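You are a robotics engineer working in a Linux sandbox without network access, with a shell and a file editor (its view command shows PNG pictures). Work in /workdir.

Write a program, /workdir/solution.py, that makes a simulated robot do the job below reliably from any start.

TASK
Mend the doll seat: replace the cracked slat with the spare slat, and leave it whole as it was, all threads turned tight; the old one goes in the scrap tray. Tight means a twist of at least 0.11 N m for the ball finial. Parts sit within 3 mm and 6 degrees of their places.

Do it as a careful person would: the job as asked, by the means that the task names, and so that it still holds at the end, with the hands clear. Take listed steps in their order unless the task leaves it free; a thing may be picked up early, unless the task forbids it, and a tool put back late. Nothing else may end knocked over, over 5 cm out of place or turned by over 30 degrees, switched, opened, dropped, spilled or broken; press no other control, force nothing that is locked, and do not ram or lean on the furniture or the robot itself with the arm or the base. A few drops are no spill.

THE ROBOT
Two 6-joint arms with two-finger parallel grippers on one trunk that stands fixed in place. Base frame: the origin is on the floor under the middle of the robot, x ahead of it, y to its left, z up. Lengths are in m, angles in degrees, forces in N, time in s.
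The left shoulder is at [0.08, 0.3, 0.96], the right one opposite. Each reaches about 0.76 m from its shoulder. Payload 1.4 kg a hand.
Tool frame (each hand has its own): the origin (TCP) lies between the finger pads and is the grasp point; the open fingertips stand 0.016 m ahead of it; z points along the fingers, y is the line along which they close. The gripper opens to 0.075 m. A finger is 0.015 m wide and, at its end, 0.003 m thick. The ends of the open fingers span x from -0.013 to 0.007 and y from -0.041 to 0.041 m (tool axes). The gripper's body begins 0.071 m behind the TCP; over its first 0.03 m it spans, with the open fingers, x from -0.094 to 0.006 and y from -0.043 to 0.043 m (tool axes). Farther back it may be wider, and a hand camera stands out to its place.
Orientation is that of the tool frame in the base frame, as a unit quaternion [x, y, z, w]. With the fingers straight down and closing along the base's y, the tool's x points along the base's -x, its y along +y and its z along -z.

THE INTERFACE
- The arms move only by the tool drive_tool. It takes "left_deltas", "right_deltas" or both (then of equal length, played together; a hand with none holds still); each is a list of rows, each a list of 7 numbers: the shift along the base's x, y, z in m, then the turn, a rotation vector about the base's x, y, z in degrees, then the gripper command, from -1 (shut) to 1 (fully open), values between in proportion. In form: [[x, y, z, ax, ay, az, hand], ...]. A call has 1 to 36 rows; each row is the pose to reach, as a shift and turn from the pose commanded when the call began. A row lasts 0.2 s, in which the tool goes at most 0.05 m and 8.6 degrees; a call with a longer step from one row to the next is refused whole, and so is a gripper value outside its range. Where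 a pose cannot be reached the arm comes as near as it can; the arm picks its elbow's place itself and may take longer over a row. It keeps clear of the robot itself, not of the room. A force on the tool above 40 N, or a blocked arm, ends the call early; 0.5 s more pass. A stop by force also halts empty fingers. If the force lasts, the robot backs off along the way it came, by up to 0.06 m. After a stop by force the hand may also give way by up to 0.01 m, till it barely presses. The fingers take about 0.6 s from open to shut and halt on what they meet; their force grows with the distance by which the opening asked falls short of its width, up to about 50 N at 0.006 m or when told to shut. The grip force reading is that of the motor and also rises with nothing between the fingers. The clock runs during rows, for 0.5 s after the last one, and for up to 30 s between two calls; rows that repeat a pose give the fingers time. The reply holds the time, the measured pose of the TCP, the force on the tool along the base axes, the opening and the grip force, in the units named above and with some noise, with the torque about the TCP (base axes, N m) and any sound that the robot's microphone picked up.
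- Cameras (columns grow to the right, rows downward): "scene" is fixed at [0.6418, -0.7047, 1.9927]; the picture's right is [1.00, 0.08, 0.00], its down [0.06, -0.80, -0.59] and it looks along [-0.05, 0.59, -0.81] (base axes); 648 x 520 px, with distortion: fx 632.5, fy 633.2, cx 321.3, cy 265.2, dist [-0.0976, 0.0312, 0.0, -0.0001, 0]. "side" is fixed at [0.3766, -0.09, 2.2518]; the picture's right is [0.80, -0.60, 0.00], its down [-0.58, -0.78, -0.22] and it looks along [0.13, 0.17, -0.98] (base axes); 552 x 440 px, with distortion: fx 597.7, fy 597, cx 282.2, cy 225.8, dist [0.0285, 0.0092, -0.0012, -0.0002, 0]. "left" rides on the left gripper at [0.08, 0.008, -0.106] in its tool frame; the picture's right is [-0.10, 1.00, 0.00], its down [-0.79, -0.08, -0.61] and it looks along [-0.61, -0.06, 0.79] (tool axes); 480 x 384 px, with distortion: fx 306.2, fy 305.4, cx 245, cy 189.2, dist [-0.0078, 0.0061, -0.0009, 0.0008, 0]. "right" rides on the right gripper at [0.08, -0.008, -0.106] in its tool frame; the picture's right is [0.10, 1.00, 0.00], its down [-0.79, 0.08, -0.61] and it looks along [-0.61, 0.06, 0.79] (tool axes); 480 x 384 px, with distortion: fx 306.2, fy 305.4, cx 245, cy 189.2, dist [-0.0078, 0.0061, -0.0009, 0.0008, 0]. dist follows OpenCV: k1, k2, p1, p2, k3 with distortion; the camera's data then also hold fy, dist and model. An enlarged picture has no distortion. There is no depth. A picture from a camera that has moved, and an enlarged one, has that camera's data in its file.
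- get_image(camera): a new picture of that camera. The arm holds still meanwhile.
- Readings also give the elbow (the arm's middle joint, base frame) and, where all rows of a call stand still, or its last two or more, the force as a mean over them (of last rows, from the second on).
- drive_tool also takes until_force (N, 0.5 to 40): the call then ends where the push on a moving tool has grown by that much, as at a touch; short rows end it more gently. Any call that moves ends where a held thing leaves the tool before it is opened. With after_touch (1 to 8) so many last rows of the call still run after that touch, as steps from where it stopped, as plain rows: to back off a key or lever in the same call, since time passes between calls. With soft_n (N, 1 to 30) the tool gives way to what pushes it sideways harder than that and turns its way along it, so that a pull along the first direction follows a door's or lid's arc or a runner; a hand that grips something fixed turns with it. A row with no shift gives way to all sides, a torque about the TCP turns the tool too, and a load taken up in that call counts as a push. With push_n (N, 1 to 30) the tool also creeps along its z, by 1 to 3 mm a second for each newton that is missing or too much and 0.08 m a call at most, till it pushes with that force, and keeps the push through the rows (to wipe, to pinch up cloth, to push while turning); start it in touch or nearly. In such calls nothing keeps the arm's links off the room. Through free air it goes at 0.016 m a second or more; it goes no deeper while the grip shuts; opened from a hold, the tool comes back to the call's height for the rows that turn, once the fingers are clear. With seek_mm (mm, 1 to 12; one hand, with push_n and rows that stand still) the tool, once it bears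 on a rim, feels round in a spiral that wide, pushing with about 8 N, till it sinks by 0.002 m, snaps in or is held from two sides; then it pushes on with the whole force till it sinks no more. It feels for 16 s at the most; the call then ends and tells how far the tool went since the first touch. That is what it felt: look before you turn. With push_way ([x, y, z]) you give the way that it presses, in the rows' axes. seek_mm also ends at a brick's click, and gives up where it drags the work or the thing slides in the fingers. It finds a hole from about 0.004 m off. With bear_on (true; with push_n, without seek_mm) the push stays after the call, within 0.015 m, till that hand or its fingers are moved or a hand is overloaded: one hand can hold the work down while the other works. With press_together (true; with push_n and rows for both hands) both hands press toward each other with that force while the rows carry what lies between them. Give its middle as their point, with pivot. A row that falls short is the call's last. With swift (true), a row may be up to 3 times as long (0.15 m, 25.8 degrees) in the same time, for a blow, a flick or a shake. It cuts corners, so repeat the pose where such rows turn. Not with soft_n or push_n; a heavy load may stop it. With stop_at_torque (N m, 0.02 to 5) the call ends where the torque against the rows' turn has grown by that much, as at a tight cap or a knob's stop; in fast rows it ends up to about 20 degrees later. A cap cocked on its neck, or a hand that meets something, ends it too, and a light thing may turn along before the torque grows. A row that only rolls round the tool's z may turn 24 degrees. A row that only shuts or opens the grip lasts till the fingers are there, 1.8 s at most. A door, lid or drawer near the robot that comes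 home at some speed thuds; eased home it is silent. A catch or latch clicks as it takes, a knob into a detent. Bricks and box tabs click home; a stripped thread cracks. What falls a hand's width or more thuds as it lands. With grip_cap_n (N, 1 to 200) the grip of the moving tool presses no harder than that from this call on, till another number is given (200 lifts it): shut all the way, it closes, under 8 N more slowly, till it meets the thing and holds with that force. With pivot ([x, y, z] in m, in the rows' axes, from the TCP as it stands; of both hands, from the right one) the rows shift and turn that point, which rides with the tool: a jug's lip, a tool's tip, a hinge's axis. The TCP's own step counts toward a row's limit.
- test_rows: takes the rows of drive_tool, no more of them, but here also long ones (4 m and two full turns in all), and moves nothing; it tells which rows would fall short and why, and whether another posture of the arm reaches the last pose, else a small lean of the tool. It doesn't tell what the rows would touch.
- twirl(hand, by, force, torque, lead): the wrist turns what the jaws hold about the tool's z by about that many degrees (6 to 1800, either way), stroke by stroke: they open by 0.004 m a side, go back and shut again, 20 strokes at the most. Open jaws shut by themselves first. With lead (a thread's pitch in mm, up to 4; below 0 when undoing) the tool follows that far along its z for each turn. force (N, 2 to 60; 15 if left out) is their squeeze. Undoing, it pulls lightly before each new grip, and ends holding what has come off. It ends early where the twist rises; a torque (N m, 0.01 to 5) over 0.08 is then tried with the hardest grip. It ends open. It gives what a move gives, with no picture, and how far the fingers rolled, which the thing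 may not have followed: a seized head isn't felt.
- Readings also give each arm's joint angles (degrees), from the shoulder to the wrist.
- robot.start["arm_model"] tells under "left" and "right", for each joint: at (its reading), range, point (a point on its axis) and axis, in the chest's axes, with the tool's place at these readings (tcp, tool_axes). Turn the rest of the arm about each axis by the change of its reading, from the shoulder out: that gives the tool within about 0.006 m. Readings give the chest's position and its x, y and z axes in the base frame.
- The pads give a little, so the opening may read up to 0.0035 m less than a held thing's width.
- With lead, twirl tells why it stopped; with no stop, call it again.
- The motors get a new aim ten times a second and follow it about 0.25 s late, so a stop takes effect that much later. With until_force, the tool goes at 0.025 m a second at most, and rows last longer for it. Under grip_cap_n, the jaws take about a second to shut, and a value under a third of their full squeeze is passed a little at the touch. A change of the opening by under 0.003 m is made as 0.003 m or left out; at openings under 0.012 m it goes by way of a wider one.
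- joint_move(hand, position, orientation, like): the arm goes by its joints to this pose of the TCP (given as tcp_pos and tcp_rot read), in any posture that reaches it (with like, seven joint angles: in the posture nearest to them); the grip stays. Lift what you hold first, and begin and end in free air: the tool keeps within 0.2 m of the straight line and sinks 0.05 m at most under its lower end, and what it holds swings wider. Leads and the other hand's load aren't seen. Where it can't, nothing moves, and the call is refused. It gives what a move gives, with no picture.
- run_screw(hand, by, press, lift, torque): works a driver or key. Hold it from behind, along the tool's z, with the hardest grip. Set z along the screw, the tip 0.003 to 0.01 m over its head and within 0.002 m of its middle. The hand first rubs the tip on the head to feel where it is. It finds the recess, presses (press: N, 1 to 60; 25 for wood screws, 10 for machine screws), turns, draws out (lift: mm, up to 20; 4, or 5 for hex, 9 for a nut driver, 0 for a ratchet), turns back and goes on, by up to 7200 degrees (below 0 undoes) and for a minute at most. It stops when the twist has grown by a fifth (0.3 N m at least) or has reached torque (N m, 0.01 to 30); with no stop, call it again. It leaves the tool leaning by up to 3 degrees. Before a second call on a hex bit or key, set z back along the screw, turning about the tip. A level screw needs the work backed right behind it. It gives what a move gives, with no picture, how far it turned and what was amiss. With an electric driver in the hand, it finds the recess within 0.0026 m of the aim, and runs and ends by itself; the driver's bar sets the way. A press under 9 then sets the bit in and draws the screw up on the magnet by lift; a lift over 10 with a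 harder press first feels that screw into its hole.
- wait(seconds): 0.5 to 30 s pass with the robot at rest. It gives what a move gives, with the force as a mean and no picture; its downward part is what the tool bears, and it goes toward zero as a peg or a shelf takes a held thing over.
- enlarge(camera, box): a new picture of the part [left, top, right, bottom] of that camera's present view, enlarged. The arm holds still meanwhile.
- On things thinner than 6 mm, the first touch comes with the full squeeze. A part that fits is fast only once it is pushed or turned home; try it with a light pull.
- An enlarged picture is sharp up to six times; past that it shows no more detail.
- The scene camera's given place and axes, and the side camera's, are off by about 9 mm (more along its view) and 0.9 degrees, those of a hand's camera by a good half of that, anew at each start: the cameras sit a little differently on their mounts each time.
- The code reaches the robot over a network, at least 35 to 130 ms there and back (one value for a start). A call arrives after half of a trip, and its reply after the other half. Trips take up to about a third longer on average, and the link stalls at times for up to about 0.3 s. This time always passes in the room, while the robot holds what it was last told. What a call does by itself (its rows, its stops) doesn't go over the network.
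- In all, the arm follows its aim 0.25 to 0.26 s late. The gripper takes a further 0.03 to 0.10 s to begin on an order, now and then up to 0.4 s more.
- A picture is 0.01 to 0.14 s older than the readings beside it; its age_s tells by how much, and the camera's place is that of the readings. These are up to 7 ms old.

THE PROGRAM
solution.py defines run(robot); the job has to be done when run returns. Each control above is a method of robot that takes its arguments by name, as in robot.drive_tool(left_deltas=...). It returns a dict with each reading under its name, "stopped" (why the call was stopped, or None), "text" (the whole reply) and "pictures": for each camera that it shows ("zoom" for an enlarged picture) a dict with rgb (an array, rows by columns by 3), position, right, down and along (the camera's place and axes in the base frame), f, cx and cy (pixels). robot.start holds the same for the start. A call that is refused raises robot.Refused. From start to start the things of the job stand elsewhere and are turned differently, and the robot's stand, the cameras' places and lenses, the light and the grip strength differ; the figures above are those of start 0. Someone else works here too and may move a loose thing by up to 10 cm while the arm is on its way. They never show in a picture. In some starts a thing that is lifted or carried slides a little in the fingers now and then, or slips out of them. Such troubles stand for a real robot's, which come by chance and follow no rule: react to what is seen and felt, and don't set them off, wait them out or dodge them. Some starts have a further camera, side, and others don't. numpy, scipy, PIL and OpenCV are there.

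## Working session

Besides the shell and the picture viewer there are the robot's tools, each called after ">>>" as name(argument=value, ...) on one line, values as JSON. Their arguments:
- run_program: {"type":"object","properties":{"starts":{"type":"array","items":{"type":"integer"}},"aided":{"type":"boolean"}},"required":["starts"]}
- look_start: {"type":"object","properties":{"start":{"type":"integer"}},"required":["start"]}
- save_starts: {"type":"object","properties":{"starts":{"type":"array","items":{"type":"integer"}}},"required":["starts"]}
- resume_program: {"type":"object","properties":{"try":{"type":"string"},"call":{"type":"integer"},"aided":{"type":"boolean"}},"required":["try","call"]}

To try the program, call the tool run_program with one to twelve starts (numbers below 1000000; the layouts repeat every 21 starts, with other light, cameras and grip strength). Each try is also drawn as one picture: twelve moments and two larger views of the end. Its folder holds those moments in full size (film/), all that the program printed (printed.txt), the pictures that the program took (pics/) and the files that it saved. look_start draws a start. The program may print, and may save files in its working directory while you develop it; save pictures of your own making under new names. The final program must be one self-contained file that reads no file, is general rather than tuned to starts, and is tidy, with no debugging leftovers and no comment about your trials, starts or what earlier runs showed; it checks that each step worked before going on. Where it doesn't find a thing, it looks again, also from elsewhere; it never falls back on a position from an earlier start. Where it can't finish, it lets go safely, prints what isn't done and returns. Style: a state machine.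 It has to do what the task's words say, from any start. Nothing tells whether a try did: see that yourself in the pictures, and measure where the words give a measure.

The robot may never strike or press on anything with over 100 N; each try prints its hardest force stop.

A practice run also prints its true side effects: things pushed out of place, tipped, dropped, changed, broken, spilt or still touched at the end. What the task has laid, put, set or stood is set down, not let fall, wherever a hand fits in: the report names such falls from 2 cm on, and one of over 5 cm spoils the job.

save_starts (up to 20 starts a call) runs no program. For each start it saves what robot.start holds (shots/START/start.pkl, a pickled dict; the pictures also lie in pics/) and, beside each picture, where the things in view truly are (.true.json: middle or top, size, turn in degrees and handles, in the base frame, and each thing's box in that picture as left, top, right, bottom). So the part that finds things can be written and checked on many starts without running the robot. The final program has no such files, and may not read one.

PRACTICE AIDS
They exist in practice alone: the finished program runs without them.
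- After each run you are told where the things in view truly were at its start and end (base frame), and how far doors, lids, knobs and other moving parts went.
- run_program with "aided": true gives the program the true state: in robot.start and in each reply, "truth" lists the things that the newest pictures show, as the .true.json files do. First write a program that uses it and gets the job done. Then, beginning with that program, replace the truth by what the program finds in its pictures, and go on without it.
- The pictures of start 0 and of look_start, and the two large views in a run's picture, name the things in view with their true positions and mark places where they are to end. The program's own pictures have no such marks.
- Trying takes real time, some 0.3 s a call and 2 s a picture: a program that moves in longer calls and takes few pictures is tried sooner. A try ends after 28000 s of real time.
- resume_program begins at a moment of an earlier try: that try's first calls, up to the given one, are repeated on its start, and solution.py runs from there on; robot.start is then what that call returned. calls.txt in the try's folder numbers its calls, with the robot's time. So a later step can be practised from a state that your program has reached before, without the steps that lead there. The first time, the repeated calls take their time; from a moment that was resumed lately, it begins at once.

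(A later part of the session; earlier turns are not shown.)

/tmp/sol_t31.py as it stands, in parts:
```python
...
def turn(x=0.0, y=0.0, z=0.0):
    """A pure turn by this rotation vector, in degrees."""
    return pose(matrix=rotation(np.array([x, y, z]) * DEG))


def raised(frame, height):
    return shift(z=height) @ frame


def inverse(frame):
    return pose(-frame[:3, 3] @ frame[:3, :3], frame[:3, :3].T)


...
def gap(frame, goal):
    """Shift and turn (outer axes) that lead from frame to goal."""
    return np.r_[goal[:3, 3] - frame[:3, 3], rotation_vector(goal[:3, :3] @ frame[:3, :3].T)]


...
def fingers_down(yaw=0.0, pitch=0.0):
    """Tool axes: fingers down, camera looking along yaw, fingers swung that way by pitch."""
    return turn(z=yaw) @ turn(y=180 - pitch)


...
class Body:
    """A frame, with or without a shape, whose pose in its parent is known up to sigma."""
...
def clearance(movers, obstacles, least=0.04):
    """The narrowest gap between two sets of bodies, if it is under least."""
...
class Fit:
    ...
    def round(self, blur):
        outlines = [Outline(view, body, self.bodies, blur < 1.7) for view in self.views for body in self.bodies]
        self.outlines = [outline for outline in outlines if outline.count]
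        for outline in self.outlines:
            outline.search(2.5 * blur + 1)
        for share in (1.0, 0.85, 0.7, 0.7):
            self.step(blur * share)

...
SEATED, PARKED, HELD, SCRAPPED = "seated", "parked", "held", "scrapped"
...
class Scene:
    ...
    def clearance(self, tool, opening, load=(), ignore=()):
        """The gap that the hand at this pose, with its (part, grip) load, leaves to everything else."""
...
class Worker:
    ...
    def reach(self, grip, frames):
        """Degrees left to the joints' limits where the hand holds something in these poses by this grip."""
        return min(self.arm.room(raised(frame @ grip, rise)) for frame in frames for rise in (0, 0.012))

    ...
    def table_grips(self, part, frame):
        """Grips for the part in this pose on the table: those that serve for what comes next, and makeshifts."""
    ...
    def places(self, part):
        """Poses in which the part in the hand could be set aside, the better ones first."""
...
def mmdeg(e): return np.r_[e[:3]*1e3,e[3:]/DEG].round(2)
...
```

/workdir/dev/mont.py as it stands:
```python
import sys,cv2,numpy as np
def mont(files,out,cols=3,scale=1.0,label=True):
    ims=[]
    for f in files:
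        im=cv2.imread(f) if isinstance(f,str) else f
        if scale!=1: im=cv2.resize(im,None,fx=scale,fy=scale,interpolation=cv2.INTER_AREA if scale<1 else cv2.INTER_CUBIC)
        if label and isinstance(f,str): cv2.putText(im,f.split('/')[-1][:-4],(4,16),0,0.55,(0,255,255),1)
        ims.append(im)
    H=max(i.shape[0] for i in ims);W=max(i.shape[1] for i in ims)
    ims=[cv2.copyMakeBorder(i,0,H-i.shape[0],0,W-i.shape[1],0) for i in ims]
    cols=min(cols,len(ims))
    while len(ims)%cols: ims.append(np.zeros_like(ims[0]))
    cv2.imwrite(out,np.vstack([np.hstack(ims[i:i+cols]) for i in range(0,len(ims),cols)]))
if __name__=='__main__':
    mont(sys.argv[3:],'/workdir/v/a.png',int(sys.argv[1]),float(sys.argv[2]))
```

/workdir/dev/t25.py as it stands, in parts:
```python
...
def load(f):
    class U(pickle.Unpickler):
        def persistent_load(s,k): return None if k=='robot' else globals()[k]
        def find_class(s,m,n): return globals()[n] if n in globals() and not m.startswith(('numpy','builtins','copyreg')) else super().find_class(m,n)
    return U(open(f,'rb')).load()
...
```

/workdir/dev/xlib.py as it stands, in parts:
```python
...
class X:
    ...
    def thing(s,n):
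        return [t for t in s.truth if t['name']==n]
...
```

```bash
cd /workdir/dev; cat t25.py; cat > t33.py <<'E'
import sys
from t25 import *
j=load(*sys.argv[1:4]);w=j.left;sc=j.scene;part=w.load
print(part.name,mmdeg(gap(fingers_down(),part.grip)),mmdeg(gap(fingers_down(0,0)@turn(z=180),part.grip)))
others = [thing for thing in sc.things if thing.status == PARKED and thing is not sc.stand]
for place in w.places(part):
    probe=[Body(place,part.shape)]
    print(mmdeg(gap(np.eye(4),inverse(sc.stand.world)@place)),round(1e3*clearance(probe,others)),round(1e3*clearance(probe,[sc.seat])),round(w.reach(part.grip,[place,raised(place,.03)])),round(1e3*sc.clearance(place@part.grip,.04,ignore=[part])),[(round(w.reach(g,[place,raised(place,.03)])),round(1e3*sc.clearance(place@g,.04,ignore=[part]))) for g in w.table_grips(part,place)[0]])
E
python3 t33.py 037 5 328; sed -n '/## cp 329/,/## cp 369/p' ../runs/037_start8/log.txt | cut -c1-200
```

```text
import pickle,io,sys
exec(open('/workdir/solution.py').read())
def load(f):
    class U(pickle.Unpickler):
        def persistent_load(s,k): return None if k=='robot' else globals()[k]
        def find_class(s,m,n): return globals()[n] if n in globals() and not m.startswith(('numpy','builtins','copyreg')) else super().find_class(m,n)
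    return U(open(f,'rb')).load()
if __name__=='__main__':
  import glob
  for r in sys.argv[1:]:
    for f in sorted(glob.glob(f'../runs/{r}/cp_*.pkl'),key=lambda f:int(f.split('_')[-1][:-4])):
        a=load(f).left.arm;print(f[-14:],a.kick.ravel(),(a.lag/DEG).ravel())
## cp 329 park top rail t=687.0
687 place [ 40. 245.  -0.   0.   0.   0.]
      look#334 [-0.6 -0.  -0.3 -1.2 -0.4 -1.1] seat [380. 106.] -5 seat:65/80 stand:45/46 tray:28/32 cracke:32/35 middle:22/22 topsla:26/26 toprai:59/59 rightf:14/16 leftfi:17/17
      look#336 [-0.9 -0.2 -0.3 -1.8 -0.7 -0.9] seat [381. 107.] -5 seat:21/23 stand:86/95 toprai:58/58 rightf:26/27
      look#339 [-1.  -0.2 -0.3 -1.9 -0.7 -0.8] seat [382. 108.] -5 seat:21/23 stand:85/94 toprai:270/276 rightf:26/27
      look#341 [-0.8 -0.4 -0.8 -2.6 -0.  -1. ] seat [382. 108.] -4 seat:7/8 stand:84/95 toprai:60/60 rightf:16/19
701 align [-3.63 -1.97 -6.58 -1.28  1.09  0.41]
      look#343 [-0.8 -0.6 -1.1 -2.9  0.1 -1.2] seat [381. 110.] -4 seat:9/11 stand:82/96 toprai:61/61 rightf:17/20
703 align [-3.65 -2.17 -5.67 -0.49  1.06  0.06]
      look#345 [-0.8 -0.7 -1.1 -2.9  0.2 -1.2] seat [381. 110.] -4 seat:10/12 stand:78/96 toprai:60/60 rightf:16/18
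704 align [-3.36 -2.55 -6.19 -0.33  0.93 -0.17]
      look#347 [-0.8 -0.7 -1.1 -2.8  0.2 -1.3] seat [380. 110.] -4 seat:11/12 stand:84/95 toprai:60/60 rightf:17/18
705 align [-2.5  -4.78 -6.84 -0.21  0.74 -0.09]
      look#349 [-0.9 -0.7 -1.  -2.7  0.3 -1.4] seat [380. 111.] -5 seat:8/9 stand:79/94 toprai:60/60 rightf:16/17
707 align [-2.37 -5.57 -7.83 -0.52  0.93 -0.15]
      look#351 [-0.7 -0.8 -1.1 -2.9  0.7 -1.4] seat [380. 110.] -4 seat:8/10 stand:77/94 toprai:62/62 rightf:15/17
709 align [-3.84 -3.82 -8.68 -1.1   1.31  0.12]
      look#353 [-0.9 -0.7 -1.  -2.8  0.4 -1.5] seat [380. 111.] -4 seat:9/11 stand:72/94 toprai:63/63 rightf:18/19
711 align [-3.68 -3.59 -7.51 -0.1   0.44 -0.24]
      look#355 [-0.9 -0.7 -1.  -2.8  0.3 -1.5] seat [380. 112.] -4 seat:8/9 stand:77/93 toprai:63/63 rightf:15/17
712 align [-2.88 -4.54 -7.92 -0.13  0.68 -0.32]
      look#357 [-0.9 -0.8 -1.  -2.9  0.2 -1.5] seat [379. 112.] -5 seat:9/10 stand:80/92 toprai:62/62 rightf:14/16
714 align [-2.21 -5.4  -8.27 -0.25  0.95 -0.41]
      look#359 [-0.7 -0.8 -1.2 -3.   0.4 -1.3] seat [380. 113.] -4 seat:7/8 stand:80/94 toprai:63/63 rightf:16/18
716 align [-4.01 -2.28 -7.88 -0.73  1.22 -0.35]
      look#361 [-0.5 -0.9 -1.3 -3.1  0.6 -1.2] seat [380. 114.] -4 seat:7/9 stand:79/92 toprai:63/63 rightf:17/18
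718 align [-5.1  -1.8  -8.7  -0.59  0.63  0.15]
      look#363 [-0.5 -0.8 -1.2 -3.   0.6 -1.2] seat [380. 114.] -5 seat:8/9 stand:78/92 toprai:63/63 rightf:19/19
719 align [-4.83 -3.02 -9.31 -0.52  0.76  0.05]
      look#365 [-0.5 -0.8 -1.2 -3.   0.6 -1.2] seat [380. 115.] -5 seat:8/9 stand:76/90 toprai:63/63 rightf:19/19
721 align [-4.84 -3.14 -9.45 -0.56  0.74  0.06]
      look#367 [-0.4 -0.8 -1.2 -3.   0.9 -1.2] seat [379. 115.] -5 seat:7/8 stand:73/90 toprai:62/62 rightf:19/19
723 align [-5.62 -2.46 -9.99 -0.87  0.66  0.32]
      look#369 [-0.4 -0.8 -1.2 -3.   0.7 -1.2] seat [379. 116.] -5 seat:8/9 stand:78/93 toprai:63/63 rightf:19/19
TROUBLE 724.3 park Trouble('the left hand does not get where it should') ['park', 'set_down', 'align']
## cp 369 recover  t=724.3Traceback (most recent call last):
  File "/workdir/dev/t33.py", line 3, in <module>
    j=load(*sys.argv[1:4]);w=j.left;sc=j.scene;part=w.load
TypeError: load() takes 1 positional argument but 3 were given
```

```bash
cd /workdir/dev; cat >> t25.py <<'E'
def cp(r,s,n): return load(f'/workdir/runs/{r}_start{s}/cp_{n}.pkl')
E
sed -i 's/j=load(\*sys.argv\[1:4\])/j=cp(*sys.argv[1:4])/' t33.py; python3 t33.py 037 5 328; cat fm.py; python3 fm.py 037_start8 3 334 336 341 345 355 369
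```

```text
top rail [-12.17   0.17  18.22  -0.07  -9.77  -0.05] [-12.17   0.17  18.22 -15.32   0.1  179.3 ]
[ 40. 245.   0.   0.   0.   0.] 40 40 44 0 [(44, 2), (42, 2), (38, 2), (11, 2), (6, 2), (0, 2)]
[ 40. 245.   0.   0.  -0. 180.] 40 40 11 0 [(11, 2), (6, 2), (0, 2), (44, 2), (42, 2), (38, 2)]
[  0. 245.   0.   0.   0.   0.] 40 40 40 0 [(40, 2), (36, 2), (32, 2), (16, 2), (11, 2), (6, 2)]
[  0. 245.   0.   0.  -0. 180.] 40 40 16 0 [(16, 2), (11, 2), (6, 2), (40, 2), (36, 2), (32, 2)]
[ 80. 245.   0.   0.   0.   0.] 40 40 42 0 [(42, 2), (47, 2), (44, 2), (6, 2), (1, 2), (-5, 2)]
[ 80. 245.   0.   0.  -0. 180.] 40 40 6 0 [(6, 2), (1, 2), (-5, 2), (42, 2), (47, 2), (44, 2)]
[ 40. 200.   0.   0.   0.   0.] 40 40 48 0 [(48, 2), (43, 2), (40, 2), (9, 2), (3, 2), (-2, 2)]
[ 40. 200.   0.   0.  -0. 180.] 40 40 9 0 [(9, 2), (3, 2), (-2, 2), (48, 2), (43, 2), (40, 2)]
[  0. 200.   0.   0.   0.   0.] 40 40 42 1 [(42, 2), (37, 2), (32, 2), (15, 2), (9, 2), (3, 2)]
[  0. 200.   0.   0.  -0. 180.] 40 40 15 0 [(15, 2), (9, 2), (3, 2), (42, 2), (37, 2), (32, 2)]
[ 80. 200.   0.   0.   0.   0.] 40 40 49 0 [(49, 2), (49, 2), (46, 2), (4, 2), (-2, 2), (-8, 2)]
[ 80. 200.   0.   0.  -0. 180.] 40 40 4 0 [(4, 2), (-2, 2), (-8, 2), (49, 2), (49, 2), (46, 2)]
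[ 40. 160.   0.   0.   0.   0.] 40 40 50 -3 [(50, -4), (45, -4), (41, -4), (7, -4), (1, -4), (-5, -4)]
[ 40. 160.   0.   0.  -0. 180.] 40 40 7 -3 [(7, -4), (1, -4), (-5, -4), (50, -4), (45, -4), (41, -4)]
[  0. 160.   0.   0.   0.   0.] 40 40 43 -3 [(43, -4), (38, -4), (33, -4), (14, -4), (7, -4), (1, -4)]
[  0. 160.   0.   0.  -0. 180.] 40 40 14 -3 [(14, -4), (7, -4), (1, -4), (43, -4), (38, -4), (33, -4)]
[ 80. 160.   0.   0.   0.   0.] 40 40 55 -3 [(54, -4), (52, -4), (48, -4), (1, -3), (-5, -4), (-11, -4)]
[ 80. 160.   0.   0.  -0. 180.] 40 40 1 -3 [(1, -3), (-5, -4), (-11, -4), (54, -4), (52, -4), (48, -4)]
[  0. 127.   9.   0.   0.   0.] 17 40 45 -1 [(45, -1), (39, -1), (33, 0), (12, -1), (5, -1), (-2, 0)]
[  0. 127.   9.   0.  -0. 180.] 17 40 12 -1 [(12, -1), (5, -1), (-2, 0), (45, -1), (39, -1), (33, 0)]
[-20. 127.   9.   0.   0.   0.] 30 40 41 -1 [(41, -1), (35, -1), (29, -1), (16, -1), (9, -1), (2, -1)]
[-20. 127.   9.   0.  -0. 180.] 30 40 16 -1 [(16, -1), (9, -1), (2, -1), (41, -1), (35, -1), (29, -1)]
[ 20. 127.   9.   0.   0.   0.] 16 40 48 -1 [(48, -1), (43, -1), (38, -1), (8, -1), (2, -1), (-5, -1)]
[ 20. 127.   9.   0.  -0. 180.] 16 40 9 -1 [(8, -1), (2, -1), (-5, -1), (48, -1), (43, -1), (38, -1)]
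[  -0. -127.    9.    0.    0.    0.] 40 40 -4 -40 [(-4, -40), (-11, -40), (-14, -40), (-38, -38), (-45, -39), (-50, -38)]
[  -0. -127.    9.    0.   -0.  180.] 40 40 -38 -40 [(-38, -38), (-45, -39), (-50, -38), (-4, -40), (-11, -40), (-14, -40)]
[ -20. -127.    9.    0.    0.    0.] 40 40 -8 -40 [(-8, -40), (-12, -40), (-12, -40), (-31, -38), (-42, -39), (-48, -40)]
[ -20. -127.    9.    0.   -0.  180.] 40 40 -30 -40 [(-31, -38), (-42, -39), (-48, -40), (-8, -40), (-12, -40), (-12, -40)]
[  20. -127.    9.    0.    0.    0.] 40 40 -1 -40 [(-1, -39), (-9, -40), (-14, -39), (-42, -34), (-48, -39), (-51, -38)]
[  20. -127.    9.    0.   -0.  180.] 40 40 -42 -35 [(-42, -34), (-48, -39), (-51, -38), (-1, -39), (-9, -40), (-14, -39)]
[ 40. 290.   0.   0.   0.   0.] 40 40 35 0 [(35, 2), (39, 2), (37, 2), (13, 2), (8, 2), (3, 2)]
[ 40. 290.   0.   0.  -0. 180.] 40 40 13 0 [(13, 2), (8, 2), (3, 2), (35, 2), (39, 2), (37, 2)]
# fm.py run cols frames...  (first 480 px of each frame unless suffixed +)
import sys,cv2,glob;sys.path.insert(0,'/workdir/dev')
from mont import mont
ims=[]
for n in sys.argv[3:]:
    im=cv2.imread(f'/workdir/runs/{sys.argv[1]}/f{int(n.strip("+")):04d}.jpg')
    for k in range(im.shape[1]//480 if n.endswith('+') else 1):
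        i=im[:,480*k:480*k+480].copy();cv2.putText(i,n,(4,16),0,.55,(0,255,255),1);ims.append(i)
mont(ims,'/workdir/v/a.png',int(sys.argv[2]))
```

View /workdir/v/a.png

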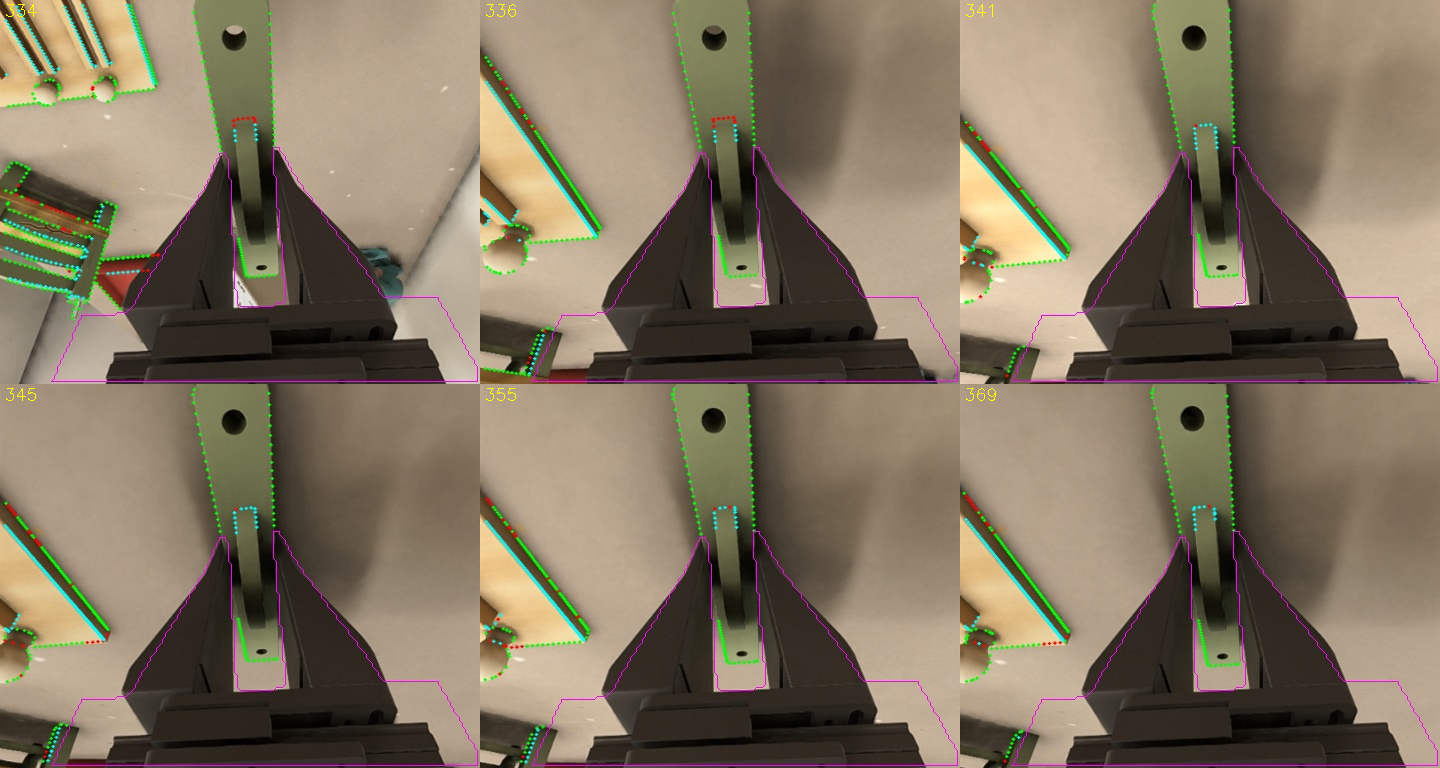

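```bash
cd /workdir/runs; echo "=== 2"; grep -vE "look#|align|sink|truth" 037_start2/log.txt | cut -c1-200 | head -90; echo "=== 0";  grep -E "## cp|TROUBLE|place|down|lift|out |home|sunk" 037_start0/log.txt | cut -c1-170
```

```text
=== 2
## cp 0 search slat stand t=0.0
## cp 34 shots t=51.9
52 find slat stand 135 137 1 [276. 441. 720.] 0 132
52 find seat 116 133 1 [519. 267. 720.] 0 -3
52 find scrap tray 98 125 1 [711.  -7. 720.] 0 145
52 adjust 17 25.4
52 adjust 16 45.1
52 find spare slat 49 82 8 [515. 134. 744.] 87 175
TROUBLE 51.9 search Missing('the spare slat is not to be seen') ['search']
## cp 34 recover  t=51.9
## cp 42 search spare slat t=93.6
## cp 95 shots t=179.7
180 find spare slat 55 81 11 [515. 133. 745.] 89 176
## cp 95 find_crack  t=179.7
207 crack [1.12 0.09 0.1 ]
## cp 100 draw_near  t=206.9
## cp 100 remove right finial t=206.9
222 height 180.5 0.0 0 170
239 height 180.88 0.47 0 170
255 height 181.56 0.94 0 170
271 height 182.0 1.42 0 170
288 height 182.49 1.89 0 170
304 height 183.03 2.36 0 170
319 height 183.44 2.83 0 170
335 height 183.92 3.31 0 170
351 height 184.4 3.78 0 170
367 height 184.94 4.25 0 170
383 height 185.31 4.72 0 170
399 height 185.82 5.19 0 170
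415 height 186.28 5.67 0 170
431 height 186.92 6.14 0 170
444 lift 6.2 [-0.02 -1.01  7.64]
## cp 185 park right finial t=443.7
444 place [ 93.    90.     9.    -0.15   0.01 -68.9 ]
463 down [-3.2  -0.99  0.43  0.27  0.63 -0.43]
## cp 203 remove left finial t=466.4
484 height 180.75 0.0 36 110
502 height 181.13 0.31 36 110
522 height 181.35 0.61 36 110
541 height 181.58 0.92 36 110
560 height 181.99 1.22 36 110
580 height 182.28 1.53 36 100
604 height 182.55 1.81 36 100
623 height 182.91 2.08 36 90
635 height 183.01 2.33 36 90
646 height 183.35 2.58 36 90
658 height 183.65 2.83 36 90
670 height 183.92 3.08 36 90
682 height 184.06 3.33 36 90
694 height 184.34 3.58 36 90
705 height 184.56 3.83 36 90
717 height 184.8 4.08 36 90
729 height 185.04 4.33 36 90
741 height 185.34 4.58 36 90
752 height 185.52 4.83 36 90
764 height 185.78 5.08 36 90
776 height 186.04 5.33 36 90
787 height 186.3 5.58 36 90
799 height 186.59 5.83 36 90
811 height 186.66 6.08 36 90
820 lift 2.7 [-1.75 -1.47 12.6 ]
   REPLY 400 heard thud
828 height 190.08 6.33 36 90
TROUBLE 831.2 remove Trouble('the left finial is not between the fingers') ['remove', 'unscrew', 'stroke', 'clasp']
## cp 403 recover  t=831.2
## cp 411 remove left finial t=846.4
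862 height 189.69 6.33 36 90
TROUBLE 865.7 remove Trouble('the left finial is not between the fingers') ['remove', 'unscrew', 'stroke', 'clasp']
## cp 426 recover  t=865.7
## cp 434 remove left finial t=880.7
899 height 189.95 6.33 36 90
TROUBLE 902.9 remove Trouble('the left finial is not between the fingers') ['remove', 'unscrew', 'stroke', 'clasp']
## cp 450 recover  t=902.9
## cp 458 remove left finial t=917.7
929 height 190.02 6.33 36 90
TROUBLE 932.8 remove Trouble('the left finial is not between the fingers') ['remove', 'unscrew', 'stroke', 'clasp']
## cp 467 recover  t=932.8
## cp 499 end t=982.1
{'drive_tool': [328, 916.9], 'joint_move': [53, 29.6], 'get_image': [108, 62.5], 'enlarge': [8, 6.9], 'test_rows': [2, 1.4]}
=== 0
## cp 0 search slat stand t=0.0
## cp 34 shots t=52.0
## cp 34 find_crack  t=52.0
## cp 39 draw_near  t=88.8
## cp 39 remove right finial t=88.8
319 lift 6.8 [-1.03 -0.47  7.33]
## cp 124 park right finial t=318.9
319 place [ 93.    25.     9.     0.14  -0.05 -10.24]
TROUBLE 357.8 park Trouble('the left hand does not get where it should') ['park', 'set_down', 'align']
## cp 163 recover  t=357.8
## cp 168 park right finial t=365.1
365 place [100.   290.    -0.    -0.04   0.3   37.83]
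383 down [-1.12  1.19  2.4   0.37  0.97 -1.49]
## cp 191 remove left finial t=386.0
730 lift 8.4 [-0.62 -0.28  6.97]
## cp 392 park left finial t=730.3
730 place [93.   90.    9.   -0.11  0.28  8.16]
756 down [-5.76  2.16  2.15  0.32  1.25 -0.54]
## cp 417 remove top rail t=759.6
783 out 29.7 [-1.95  1.86 30.03  0.48  0.57 -0.34]
## cp 436 park top rail t=782.8
783 place [  0. 245.   0.   0.   0.   0.]
808 down [ 1.33  0.79  6.05  0.54 -0.75 -0.31]
## cp 461 remove top slat t=811.0
835 out 39.2 [ 0.59  0.25 39.54  0.49 -0.18  0.12]
838 out 26.6 [-1.06 -1.06 66.    0.13 -0.12 -0.49]
## cp 479 park top slat t=837.5
838 place [ 40. 200.  -0.   0.   0.   0.]
858 down [-1.82 -1.49 -0.02 -0.62 -0.05 -0.51]
## cp 498 remove middle slat t=861.9
882 out 37.3 [-0.36  0.42 37.65  0.3  -0.17  0.14]
885 out 37.6 [-0.31  1.41 75.77  0.69 -0.23 -0.34]
888 out 25.9 [ -0.95   0.11 101.52   0.39   0.1   -0.33]
## cp 514 park middle slat t=887.7
888 place [ 40. 160.   0.   0.   0.   0.]
915 down [-2.53  0.22  0.99  0.51  0.64  0.1 ]
## cp 540 remove cracked slat t=918.6
952 out 25.4 [ 0.   -0.43 25.67 -1.34 -0.32 -0.07]
955 out 24.6 [-0.29 -0.6  50.48 -2.35  0.22 -0.2 ]
958 out 34.9 [-0.85 -0.42 85.99 -0.53  1.5  -0.31]
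961 out 53.6 [  0.92  -7.34 135.15   5.68  -0.02   2.63]
## cp 572 hand_over cracked slat t=961.4
## cp 600 scrap cracked slat t=998.3
998 tray place [  0.     0.     0.     0.     0.   161.06] 0.012398945367501132
## cp 617 fetch spare slat t=1035.2
## cp 637 park spare slat t=1059.7
1060 place [ -0. 127.   9.   0.   0. 180.]
1084 down [ 0.11 -5.55  3.54  1.15  2.42  0.16]
## cp 656 fetch spare slat t=1087.5
## cp 679 park spare slat t=1109.0
1109 place [ -0. 127.   9.   0.   0. 180.]
1133 down [-2.51 -1.42  0.47  0.03  0.63  0.03]
## cp 706 fetch spare slat t=1136.6
## cp 719 fit spare slat t=1152.6
1197 sunk (0, 0) [ 3.23  0.5  -7.19  0.53  1.3   0.58] [-5.78 -8.6 ]
1202 home [ 1.87  0.1  62.97  0.67 -0.21 -0.31]
1204 home [ 1.77 -0.48 36.25 -0.14 -0.54  0.12]
1207 home [ 2.35  0.24  6.57 -0.18 -0.35  0.26]
1210 home [ 2.03  0.58  4.51  0.04 -0.21  0.23]
TROUBLE 1209.6 fit Trouble('the spare slat sticks short of its place') ['fit', 'slide_home']
## cp 777 recover  t=1209.6
1221 out 36.9 [ 1.75 -0.29 41.53  0.2  -0.47 -0.45]
1224 out 38.4 [ 1.83 -0.56 79.94  0.19 -0.13  0.02]
1227 out 38.8 [ -1.64   1.82 118.5    0.33   1.1   -0.  ]
1230 out 15.2 [ -1.1    0.64 133.5    0.42   0.35   0.23]
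## cp 793 fit spare slat t=1229.7
1276 sunk (0, 0) [ 3.02  0.63 -9.79  0.97  1.65  0.39] [ -8.01 -11.58]
1280 home [ 1.91  0.43 61.77  0.24 -0.48  0.27]
1283 home [ 1.82 -0.42 34.83  0.16 -0.48 -0.43]
1286 home [ 1.96 -0.58  5.63  0.02 -0.08 -0.38]
1289 home [ 2.   -0.46  4.38  0.13 -0.05 -0.4 ]
TROUBLE 1288.7 fit Trouble('the spare slat sticks short of its place') ['fit', 'slide_home']
## cp 858 recover  t=1288.7
1300 out 39.5 [ 1.79 -0.23 43.53 -0.11 -0.06 -0.12]
1303 out 40.0 [ 1.94  0.06 84.07 -0.36 -0.13  0.53]
1306 out 39.0 [ -1.84   2.8  122.63   0.47   0.98   0.21]
1308 out 13.8 [ -0.21   0.89 136.12   0.42  -0.09  -0.05]
## cp 874 fit spare slat t=1308.4
1340 sunk (0, 0) [ 3.01  0.81 -9.16  1.06  1.78  0.29] [ -7.24 -11.08]
1344 home [ 2.08  0.7  63.62  0.26 -0.73  0.39]
1347 home [ 1.78 -0.39 35.83  0.22 -0.2  -0.16]
1349 home [ 1.92 -0.64  6.34 -0.02 -0.11 -0.09]
1352 home [ 1.91 -0.44  4.84  0.08  0.01 -0.15]
TROUBLE 1352.0 fit Trouble('the spare slat sticks short of its place') ['fit', 'slide_home']
## cp 921 recover  t=1352.0
1364 out 40.0 [ 1.72  0.02 44.8  -0.18 -0.55 -0.05]
1367 out 40.6 [ 1.99  0.36 85.52 -0.28 -0.11  0.24]
1370 out 39.6 [ -2.16   1.36 124.65   0.55   0.95  -0.07]
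1371 out 10.8 [ -0.57   0.27 135.57   0.21   0.28  -0.14]
## cp 937 fit spare slat t=1371.3
1407 sunk (0, 0) [  2.21   0.78 -13.83   1.3    3.14   0.21] [-10.44 -17.23]
1412 home [ 1.62  0.66 58.73  0.4  -0.77  0.23]
1414 home [ 1.56 -0.29 30.99 -0.18 -0.28 -0.07]
1416 home [ 1.6   0.07  2.3  -0.15  0.39 -0.18]
1420 home [ 1.69  0.04  1.94 -0.13  0.39 -0.16]
## cp 992 fetch middle slat t=1422.9
## cp 1012 fit middle slat t=1449.1
1492 sunk (0, 0) [  2.39   0.79 -10.96   1.46   3.22   0.17] [ -7.48 -14.43]
1497 home [ 1.41  0.42 26.98  0.41 -0.17  0.19]
1499 home [ 1.43 -0.48  4.65  0.06  0.03 -0.08]
1504 home [ 1.65  0.09 -0.25  0.46 -0.14 -0.26]
## cp 1068 fetch top slat t=1507.2
## cp 1090 fit top slat t=1534.2
1579 sunk (0, 0) [ 2.82  0.7  -9.21  1.13  2.22  0.2 ] [ -6.81 -11.61]
1583 home [ 1.45  0.53  1.99  0.33 -0.27  0.18]
1588 home [ 2.03  0.16 -1.46  0.5  -0.1   0.25]
## cp 1145 fetch top rail t=1591.3
## cp 1158 fit top rail t=1610.8
1717 sunk (0, 0) [ 0.69 -0.4   2.48  0.44 -0.14 -0.03] [2.3  2.65]
1788 sunk (-1, 0) [-0.97 -0.22  0.39 -0.01 -0.01 -0.04] [0.38 0.4 ]
1855 sunk (1, 0) [ 1.7  -0.62  3.19  0.23  0.21 -0.05] [3.46 2.93]
1961 sunk (0, 0) [ 0.24  0.14  4.01 -0.12  0.18 -0.04] [4.24 3.78]
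2041 sunk (0, 0.8) [ 0.33  0.84  1.22  0.56 -1.13 -0.06] [-0.2   2.63]
2145 sunk (0, -0.8) [ 1.18 -1.3   4.23  0.51 -1.04 -0.08] [2.92 5.53]
2199 sunk (-2, 0) [-2.26  0.47 -6.82  1.22  1.21 -0.02] [-5.3  -8.34]
2204 home [ 0.64  0.05  1.77 -0.62  1.03 -0.12]
2207 home [ 1.95  0.02  0.77 -0.33  0.49 -0.2 ]
## cp 1901 fetch left finial t=2210.1
## cp 1921 fit left finial t=2234.4
2266 sunk (0, 0) [ 0.33 -0.39 -3.31 -0.39  1.54  0.41] [-3.31 -3.31]
## cp 1954 tighten left finial t=2273.4
## cp 2076 fetch right finial t=2537.4
TROUBLE 2537.4 fetch Trouble('the right finial is out of reach') ['fetch']
## cp 2076 recover  t=2537.4
## cp 2084 fetch right finial t=2555.4
TROUBLE 2555.4 fetch Trouble('the right finial is out of reach') ['fetch']
## cp 2084 recover  t=2555.4
## cp 2092 fetch right finial t=2567.5
TROUBLE 2567.5 fetch Trouble('the right finial is out of reach') ['fetch']
## cp 2092 recover  t=2567.5
## cp 2100 fetch right finial t=2579.2
TROUBLE 2579.2 fetch Trouble('the right finial is out of reach') ['fetch']
## cp 2100 recover  t=2579.2
## cp 2132 end t=2625.4
```

```bash
cd /workdir/runs; grep -E -A1 "sunk|home|down" 037_start0/log.txt | grep -v "^--" | cut -c1-190 | sed -n '9,200p' | grep -v look | head -90; echo ==== 4; grep -E -A1 "## cp|TROUBLE|sunk|home|down|lift|felt|inspect" 037_start4/log.txt | grep -v -E "^--|look#|align" | cut -c1-170
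```

```text
858 down [-1.82 -1.49 -0.02 -0.62 -0.05 -0.51]
      truth ('back sl', 423, 411, 737, -64.0, 1)
915 down [-2.53  0.22  0.99  0.51  0.64  0.1 ]
      truth ('back sl', 388, 395, 738, -63.0, 1) ('back sl', 423, 411, 737, -64.0, 0)
1084 down [ 0.11 -5.55  3.54  1.15  2.42  0.16]
      truth ('spare s', 344, 412, 748, 118.0, 2)
1133 down [-2.51 -1.42  0.47  0.03  0.63  0.03]
      truth ('spare s', 343, 415, 746, 117.0, 1) ('back sl', 388, 395, 737, -63.0, 0)
1197 sunk (0, 0) [ 3.23  0.5  -7.19  0.53  1.3   0.58] [-5.78 -8.6 ]
      truth ('doll se', 514, 258, 815, 38.0, 0) ('spare s', 478, 306, 896, 38.0, 4)
1202 home [ 1.87  0.1  62.97  0.67 -0.21 -0.31]
      truth ('doll se', 514, 258, 815, 38.0, 0) ('spare s', 477, 304, 864, 38.0, 2)
1204 home [ 1.77 -0.48 36.25 -0.14 -0.54  0.12]
      truth ('doll se', 513, 258, 815, 39.0, 0) ('spare s', 477, 304, 837, 38.0, 2)
1207 home [ 2.35  0.24  6.57 -0.18 -0.35  0.26]
      truth ('doll se', 513, 258, 815, 39.0, 0) ('spare s', 476, 304, 807, 39.0, 2)
1210 home [ 2.03  0.58  4.51  0.04 -0.21  0.23]
      truth ('doll se', 513, 258, 815, 39.0, 0) ('spare s', 475, 304, 805, 39.0, 2)
TROUBLE 1209.6 fit Trouble('the spare slat sticks short of its place') ['fit', 'slide_home']
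## cp 777 recover  t=1209.6
1276 sunk (0, 0) [ 3.02  0.63 -9.79  0.97  1.65  0.39] [ -8.01 -11.58]
      truth ('doll se', 512, 257, 815, 39.0, 0) ('spare s', 475, 303, 894, 39.0, 4)
1280 home [ 1.91  0.43 61.77  0.24 -0.48  0.27]
      truth ('doll se', 511, 257, 815, 39.0, 0) ('spare s', 474, 302, 862, 39.0, 2)
1283 home [ 1.82 -0.42 34.83  0.16 -0.48 -0.43]
      truth ('doll se', 511, 255, 815, 39.0, 0) ('spare s', 474, 301, 836, 39.0, 2)
1286 home [ 1.96 -0.58  5.63  0.02 -0.08 -0.38]
      truth ('doll se', 511, 254, 815, 39.0, 0) ('spare s', 473, 299, 806, 39.0, 2)
1289 home [ 2.   -0.46  4.38  0.13 -0.05 -0.4 ]
      truth ('doll se', 510, 254, 815, 39.0, 0) ('spare s', 473, 299, 805, 39.0, 2)
TROUBLE 1288.7 fit Trouble('the spare slat sticks short of its place') ['fit', 'slide_home']
## cp 858 recover  t=1288.7
1340 sunk (0, 0) [ 3.01  0.81 -9.16  1.06  1.78  0.29] [ -7.24 -11.08]
      truth ('doll se', 510, 254, 815, 39.0, 0) ('spare s', 473, 300, 894, 39.0, 4)
1344 home [ 2.08  0.7  63.62  0.26 -0.73  0.39]
      truth ('doll se', 510, 254, 815, 40.0, 0) ('spare s', 472, 300, 864, 39.0, 2)
1347 home [ 1.78 -0.39 35.83  0.22 -0.2  -0.16]
      truth ('doll se', 510, 253, 815, 39.0, 0) ('spare s', 472, 298, 837, 39.0, 2)
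1349 home [ 1.92 -0.64  6.34 -0.02 -0.11 -0.09]
      truth ('doll se', 509, 252, 815, 40.0, 0) ('spare s', 472, 297, 807, 40.0, 2)
1352 home [ 1.91 -0.44  4.84  0.08  0.01 -0.15]
      truth ('doll se', 509, 252, 815, 40.0, 0) ('spare s', 471, 297, 806, 40.0, 2)
TROUBLE 1352.0 fit Trouble('the spare slat sticks short of its place') ['fit', 'slide_home']
## cp 921 recover  t=1352.0
1407 sunk (0, 0) [  2.21   0.78 -13.83   1.3    3.14   0.21] [-10.44 -17.23]
      truth ('doll se', 509, 252, 815, 40.0, 0) ('spare s', 471, 298, 891, 40.0, 4)
1412 home [ 1.62  0.66 58.73  0.4  -0.77  0.23]
      truth ('doll se', 508, 252, 815, 40.0, 0) ('spare s', 469, 297, 861, 40.0, 1)
1414 home [ 1.56 -0.29 30.99 -0.18 -0.28 -0.07]
      truth ('doll se', 508, 251, 815, 40.0, 0) ('spare s', 469, 296, 833, 40.0, 1)
1416 home [ 1.6   0.07  2.3  -0.15  0.39 -0.18]
      truth ('doll se', 507, 251, 815, 41.0, 0) ('spare s', 468, 296, 805, 40.0, 1)
1420 home [ 1.69  0.04  1.94 -0.13  0.39 -0.16]
      truth ('doll se', 507, 251, 815, 41.0, 0) ('spare s', 468, 296, 804, 40.0, 1)
1492 sunk (0, 0) [  2.39   0.79 -10.96   1.46   3.22   0.17] [ -7.48 -14.43]
      truth ('doll se', 507, 251, 815, 40.0, 0) ('back sl', 469, 297, 894, 40.0, 4)
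1497 home [ 1.41  0.42 26.98  0.41 -0.17  0.19]
      truth ('doll se', 506, 252, 815, 41.0, 0) ('back sl', 467, 296, 863, 41.0, 1)
1499 home [ 1.43 -0.48  4.65  0.06  0.03 -0.08]
      truth ('doll se', 506, 251, 815, 41.0, 0) ('spare s', 467, 296, 801, 41.0, 0) ('back sl', 467, 295, 841, 41.0, 1)
1504 home [ 1.65  0.09 -0.25  0.46 -0.14 -0.26]
      truth ('doll se', 506, 251, 815, 41.0, 0) ('spare s', 466, 295, 801, 41.0, 0) ('back sl', 467, 295, 836, 41.0, 1)
1579 sunk (0, 0) [ 2.82  0.7  -9.21  1.13  2.22  0.2 ] [ -6.81 -11.61]
      truth ('doll se', 506, 251, 815, 41.0, 0) ('back sl', 468, 296, 896, 41.0, 3)
1583 home [ 1.45  0.53  1.99  0.33 -0.27  0.18]
      truth ('doll se', 505, 251, 815, 41.0, 0) ('back sl', 466, 295, 835, 41.0, 0) ('back sl', 465, 295, 872, 41.0, 0)
1588 home [ 2.03  0.16 -1.46  0.5  -0.1   0.25]
      truth ('doll se', 505, 251, 815, 41.0, 0) ('back sl', 466, 295, 835, 41.0, 1) ('back sl', 466, 295, 869, 41.0, 1)
1717 sunk (0, 0) [ 0.69 -0.4   2.48  0.44 -0.14 -0.03] [2.3  2.65]
      truth ('doll se', 505, 251, 815, 41.0, 0) ('top rai', 469, 295, 926, 41.0, 1)
1788 sunk (-1, 0) [-0.97 -0.22  0.39 -0.01 -0.01 -0.04] [0.38 0.4 ]
      truth ('doll se', 505, 251, 815, 41.0, 0) ('top rai', 465, 295, 925, 41.0, 0)
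1855 sunk (1, 0) [ 1.7  -0.62  3.19  0.23  0.21 -0.05] [3.46 2.93]
      truth ('doll se', 505, 251, 815, 41.0, 0) ('top rai', 470, 294, 926, 41.0, 0)
1961 sunk (0, 0) [ 0.24  0.14  4.01 -0.12  0.18 -0.04] [4.24 3.78]
      truth ('doll se', 505, 251, 815, 41.0, 0) ('top rai', 470, 294, 926, 41.0, 0)
2041 sunk (0, 0.8) [ 0.33  0.84  1.22  0.56 -1.13 -0.06] [-0.2   2.63]
      truth ('doll se', 505, 251, 815, 41.0, 0) ('top rai', 468, 299, 926, 41.0, 0)
2145 sunk (0, -0.8) [ 1.18 -1.3   4.23  0.51 -1.04 -0.08] [2.92 5.53]
      truth ('doll se', 505, 251, 815, 41.0, 0) ('top rai', 472, 299, 926, 41.0, 0)
2199 sunk (-2, 0) [-2.26  0.47 -6.82  1.22  1.21 -0.02] [-5.3  -8.34]
      truth ('doll se', 503, 250, 815, 41.0, 0) ('top rai', 464, 294, 918, 41.0, 2)
2204 home [ 0.64  0.05  1.77 -0.62  1.03 -0.12]
      truth ('doll se', 503, 250, 815, 41.0, 0) ('top rai', 464, 295, 904, 41.0, 1)
2207 home [ 1.95  0.02  0.77 -0.33  0.49 -0.2 ]
      truth ('doll se', 503, 250, 815, 41.0, 0) ('top rai', 464, 295, 903, 41.0, 0)
2266 sunk (0, 0) [ 0.33 -0.39 -3.31 -0.39  1.54  0.41] [-3.31 -3.31]
      truth ('doll se', 503, 250, 815, 41.0, 0) ('ball fi', 531, 398, 735, 164.0, 0) ('ball fi', 518, 342, 922, -166.0, 0)
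==== 4
## cp 0 search slat stand t=0.0
## cp 34 shots t=51.2
51 find slat stand 81 103 1 [230. 315. 720.] 0 146
## cp 34 find_crack  t=51.2
## cp 39 draw_near  t=88.8
## cp 39 remove right finial t=88.8
320 lift 8.2 [-1.21 -1.26  7.01]
      truth ('doll se', 444, 76, 815, 5.0, 0) ('ball fi', 369, 128, 930, -160.0, 0) ('ball fi', 511, 141, 916, 5.0, 0)
## cp 124 park right finial t=320.5
320 place [ 93.    90.     9.    -0.06  -0.19 -37.75]
339 down [-9.49  0.72  6.29 -0.55  1.77 -0.52]
      truth ('ball fi', 340, 328, 744, 120.0, 0) ('ball fi', 511, 141, 916, 5.0, 0)
## cp 142 remove left finial t=342.7
670 lift 7.3 [-0.53 -0.69  7.52]
      truth ('doll se', 462, 105, 815, 9.0, 0) ('ball fi', 340, 328, 744, 120.0, 0) ('ball fi', 524, 174, 930, 87.0, 2)
## cp 326 park left finial t=669.5
   REPLY 328 left hand would fall short row 3, 4 (row 3: the arm would meet the robot's body; short by 0.017 m and 0.0 degrees; no clear posture reaches the last pose fro
695 down [-4.71 -1.34 -0.52  0.02  1.71 -0.32]
      truth ('ball fi', 340, 328, 744, 120.0, 0) ('ball fi', 310, 289, 744, 4.0, 0)
## cp 352 remove top rail t=698.3
## cp 378 park top rail t=727.7
728 place [ 40. 245.   0.   0.   0.   0.]
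746 down [-1.2   1.57  6.19  0.47 -0.75  0.24]
      truth ('top rai', 395, 481, 737, -37.0, 1)
## cp 398 remove top slat t=749.6
## cp 419 park top slat t=777.6
778 place [ 40. 200.   0.   0.   0.   0.]
796 down [-2.09 -2.67  0.52  0.16 -0.43 -1.07]
      truth ('back sl', 365, 445, 738, -37.0, 1)
## cp 438 remove middle slat t=799.9
## cp 460 park middle slat t=829.6
830 place [ 40. 160.   0.   0.   0.   0.]
849 down [-3.18 -1.91  1.19  0.39  0.89 -0.79]
      truth ('back sl', 340, 414, 739, -38.0, 2) ('back sl', 365, 445, 737, -37.0, 0)
## cp 479 remove cracked slat t=852.1
## cp 504 hand_over cracked slat t=885.4
## cp 533 scrap cracked slat t=925.2
925 tray place [  0.     0.     0.     0.     0.   176.11] 0.013085244671094957
## cp 549 fetch spare slat t=964.0
964 fetch by left [-40.     0.    33.   -18.82   0.   179.01]
## cp 581 park spare slat t=1001.9
   REPLY 582 left hand would fall short row 1, 2, 3, 4 (row 1: joint 6 at its end (1 is at the shoulder); short by 0.133 m and 93.0 degrees; another posture of the arm re
1053 down [-3.16  2.94  5.17  0.61  1.63 -0.15]
      truth ('spare s', 292, 414, 748, -36.0, 2) ('back sl', 340, 414, 737, -38.0, 0)
## cp 641 fetch spare slat t=1056.0
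1056 fetch by left [ 22.    -0.    29.    23.49  -0.   178.46]
## cp 661 fit spare slat t=1079.0
1115 sunk (0, 0) [ 1.85  0.67 -8.72  1.07  3.74  0.26] [-12.76  -4.68]
      truth ('doll se', 462, 103, 815, 9.0, 0) ('spare s', 454, 162, 896, 9.0, 4)
1119 home [ 1.13  0.11 60.25  0.92  0.14 -0.16]
      truth ('doll se', 462, 104, 815, 9.0, 0) ('spare s', 452, 162, 862, 9.0, 1)
1122 home [ 1.74 -0.3  32.74 -0.07 -0.7   0.39]
      truth ('doll se', 461, 103, 815, 10.0, 0) ('spare s', 452, 161, 834, 10.0, 1)
1124 home [ 0.99 -0.11  3.13  0.34  0.65 -0.16]
      truth ('doll se', 461, 103, 815, 9.0, 0) ('spare s', 451, 161, 805, 9.0, 1)
1127 home [ 1.02 -0.03  0.79  0.42  0.85 -0.16]
      truth ('doll se', 461, 103, 815, 9.0, 0) ('spare s', 451, 161, 802, 9.0, 1)
## cp 715 fetch middle slat t=1130.3
1130 fetch by left [-16.   0.  31.   0. -20.   0.]
## cp 747 fit middle slat t=1165.6
1218 sunk (0, 0) [ 2.75  0.76 -8.32  1.34  2.51  0.13] [ -5.61 -11.04]
      truth ('doll se', 461, 103, 815, 9.0, 0) ('back sl', 453, 162, 896, 9.0, 3)
1223 home [ 1.56  0.53 27.6   0.5  -0.18  0.2 ]
      truth ('doll se', 461, 104, 815, 10.0, 0) ('back sl', 451, 162, 864, 10.0, 1)
1225 home [ 1.38 -0.59  4.95 -0.07 -0.75  0.14]
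      truth ('doll se', 461, 103, 815, 10.0, 0) ('spare s', 451, 161, 801, 9.0, 0) ('back sl', 451, 161, 841, 10.0, 0)
1230 home [ 1.17 -0.25 -0.01  0.26 -0.42 -0.01]
      truth ('doll se', 461, 103, 815, 10.0, 0) ('spare s', 451, 161, 801, 10.0, 0) ('back sl', 451, 161, 836, 10.0, 1)
## cp 822 fetch top slat t=1233.2
1233 fetch by left [-22.   0.  29.   0. -15.   0.]
## cp 842 fit top slat t=1258.3
1305 sunk (0, 0) [  2.06   0.55 -10.23   1.24   3.49   0.04] [ -6.46 -14.  ]
      truth ('doll se', 461, 104, 815, 10.0, 0) ('back sl', 452, 162, 894, 10.0, 4)
1309 home [ 1.4   0.4   1.52  0.41 -0.1   0.18]
      truth ('doll se', 461, 104, 815, 10.0, 0) ('back sl', 450, 162, 835, 10.0, 0) ('back sl', 450, 162, 871, 10.0, 1)
1314 home [ 2.49  0.25 -0.5   0.53 -0.02  0.14]
      truth ('doll se', 461, 104, 815, 10.0, 0) ('back sl', 451, 162, 835, 10.0, 1) ('back sl', 451, 162, 869, 10.0, 1)
## cp 903 fetch top rail t=1317.2
1317 fetch by left [-12.   0.  20.   0. -10.   0.]
## cp 922 fit top rail t=1340.0
1382 sunk (0, 0) [-0.29  0.06 -8.7   0.52  1.92 -0.06] [ -6.29 -11.1 ]
      truth ('doll se', 461, 104, 815, 10.0, 0) ('top rai', 451, 162, 917, 10.0, 2)
1386 home [-0.44 -0.07  1.92  0.88  0.09  0.05]
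      truth ('doll se', 461, 104, 815, 10.0, 0) ('top rai', 450, 162, 903, 10.0, 1)
1389 home [-0.02 -0.19  1.26  0.88 -0.21  0.  ]
      truth ('doll se', 461, 104, 815, 10.0, 0) ('top rai', 450, 162, 903, 10.0, 0)
## cp 978 fetch left finial t=1392.4
   REPLY 979 left hand would fall short row 4 (row 4: the arm would meet the robot's body; short by 0.036 m and 0.0 degrees; no clear posture reaches the last pose from h
## cp 999 fit left finial t=1416.5
1471 sunk (0, 0) [ 0.04 -0.18 -3.28  0.27  1.28  0.67] [-3.28 -3.28]
      truth ('doll se', 461, 104, 815, 10.0, 0) ('ball fi', 341, 328, 744, 120.0, 0) ('ball fi', 521, 174, 922, 96.0, 0)
## cp 1063 tighten left finial t=1478.7
1762 felt -150 [0.02 0.05 0.07 0.06 0.04 0.02 0.03 0.08 0.04 0.03 0.06 0.08 0.07 0.01 0.02 0.06 0.04]
1796 felt -150 [ 0.02  0.04 -0.01  0.06  0.06  0.03  0.07  0.05  0.02  0.02  0.05  0.05  0.02 -0.01  0.08  0.17]
1814 felt -14 [0.29 0.24]
## cp 1256 fetch right finial t=1818.6
1819 fetch by left [-0.66 -0.75 26.1   0.    0.   48.69]
## cp 1290 fit right finial t=1853.6
1884 sunk (0, 0) [ 0.87  0.2  -0.75  1.13 -0.8  -0.8 ] [-0.75 -0.75]
      truth ('doll se', 464, 109, 815, 11.0, 0) ('ball fi', 382, 153, 924, -154.0, 1) ('ball fi', 524, 180, 916, 84.0, 0)
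1904 sunk (-0.6, 0) [-0.47 -0.04  0.25  0.69 -0.36  0.43] [0.25 0.25]
      truth ('doll se', 464, 108, 815, 11.0, 0) ('ball fi', 381, 150, 925, -151.0, 1) ('ball fi', 523, 180, 916, 84.0, 0)
1940 sunk (0.6, 0) [ 1.04  0.13 -0.55  1.34 -0.51 -0.47] [-0.55 -0.55]
      truth ('doll se', 464, 108, 815, 11.0, 0) ('ball fi', 382, 152, 924, -151.0, 2) ('ball fi', 523, 180, 916, 84.0, 0)
1959 sunk (0, 0.5) [ 0.11  0.19  0.01  0.7  -0.45 -0.24] [0.01 0.01]
      truth ('doll se', 464, 108, 815, 11.0, 0) ('ball fi', 381, 151, 925, -151.0, 1) ('ball fi', 523, 180, 916, 85.0, 0)
1983 sunk (0, -0.5) [ 0.04 -0.56 -0.14  0.52 -0.52 -0.23] [-0.14 -0.14]
      truth ('doll se', 464, 108, 815, 11.0, 0) ('ball fi', 382, 150, 925, -150.0, 1) ('ball fi', 523, 180, 916, 85.0, 0)
2014 sunk (-1.2, 0) [-1.39  0.11 -0.09  1.19 -0.34 -0.84] [-0.09 -0.09]
      truth ('doll se', 464, 108, 815, 11.0, 0) ('ball fi', 381, 149, 925, -151.0, 1) ('ball fi', 523, 180, 916, 85.0, 0)
2048 sunk (1.2, 0) [ 1.84  0.32 -3.03 -0.24 -0.11 -0.91] [-3.03 -3.03]
      truth ('doll se', 463, 108, 815, 11.0, 0) ('ball fi', 381, 152, 922, -149.0, 0) ('ball fi', 523, 180, 916, 85.0, 0)
## cp 1515 tighten right finial t=2057.2
2283 felt -170 [-0.01 -0.01 -0.05 -0.05 -0.06 -0.02 -0.02 -0.    0.06  0.06  0.04  0.02  0.03  0.07  0.04 -0.    0.07]
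2314 felt -149 [-0.03 -0.05 -0.04 -0.   -0.03 -0.05  0.    0.03  0.06  0.06  0.04 -0.    0.1   0.19  0.24]
## cp 1635 put_back  t=2318.5
## cp 1652 inspect  t=2340.1
2346 inspect [('middle slat', np.float64(-0.37)), ('top slat', np.float64(0.95)), ('top rail', np.float64(1.03)), ('right finial', np.float64(1.13)), ('left finial', np.f
## cp 1659 end t=2355.2
{'drive_tool': [1084, 2140.0], 'joint_move': [46, 29.5], 'get_image': [377, 204.3], 'enlarge': [130, 100.4], 'test_rows': [22, 9.4]}
```

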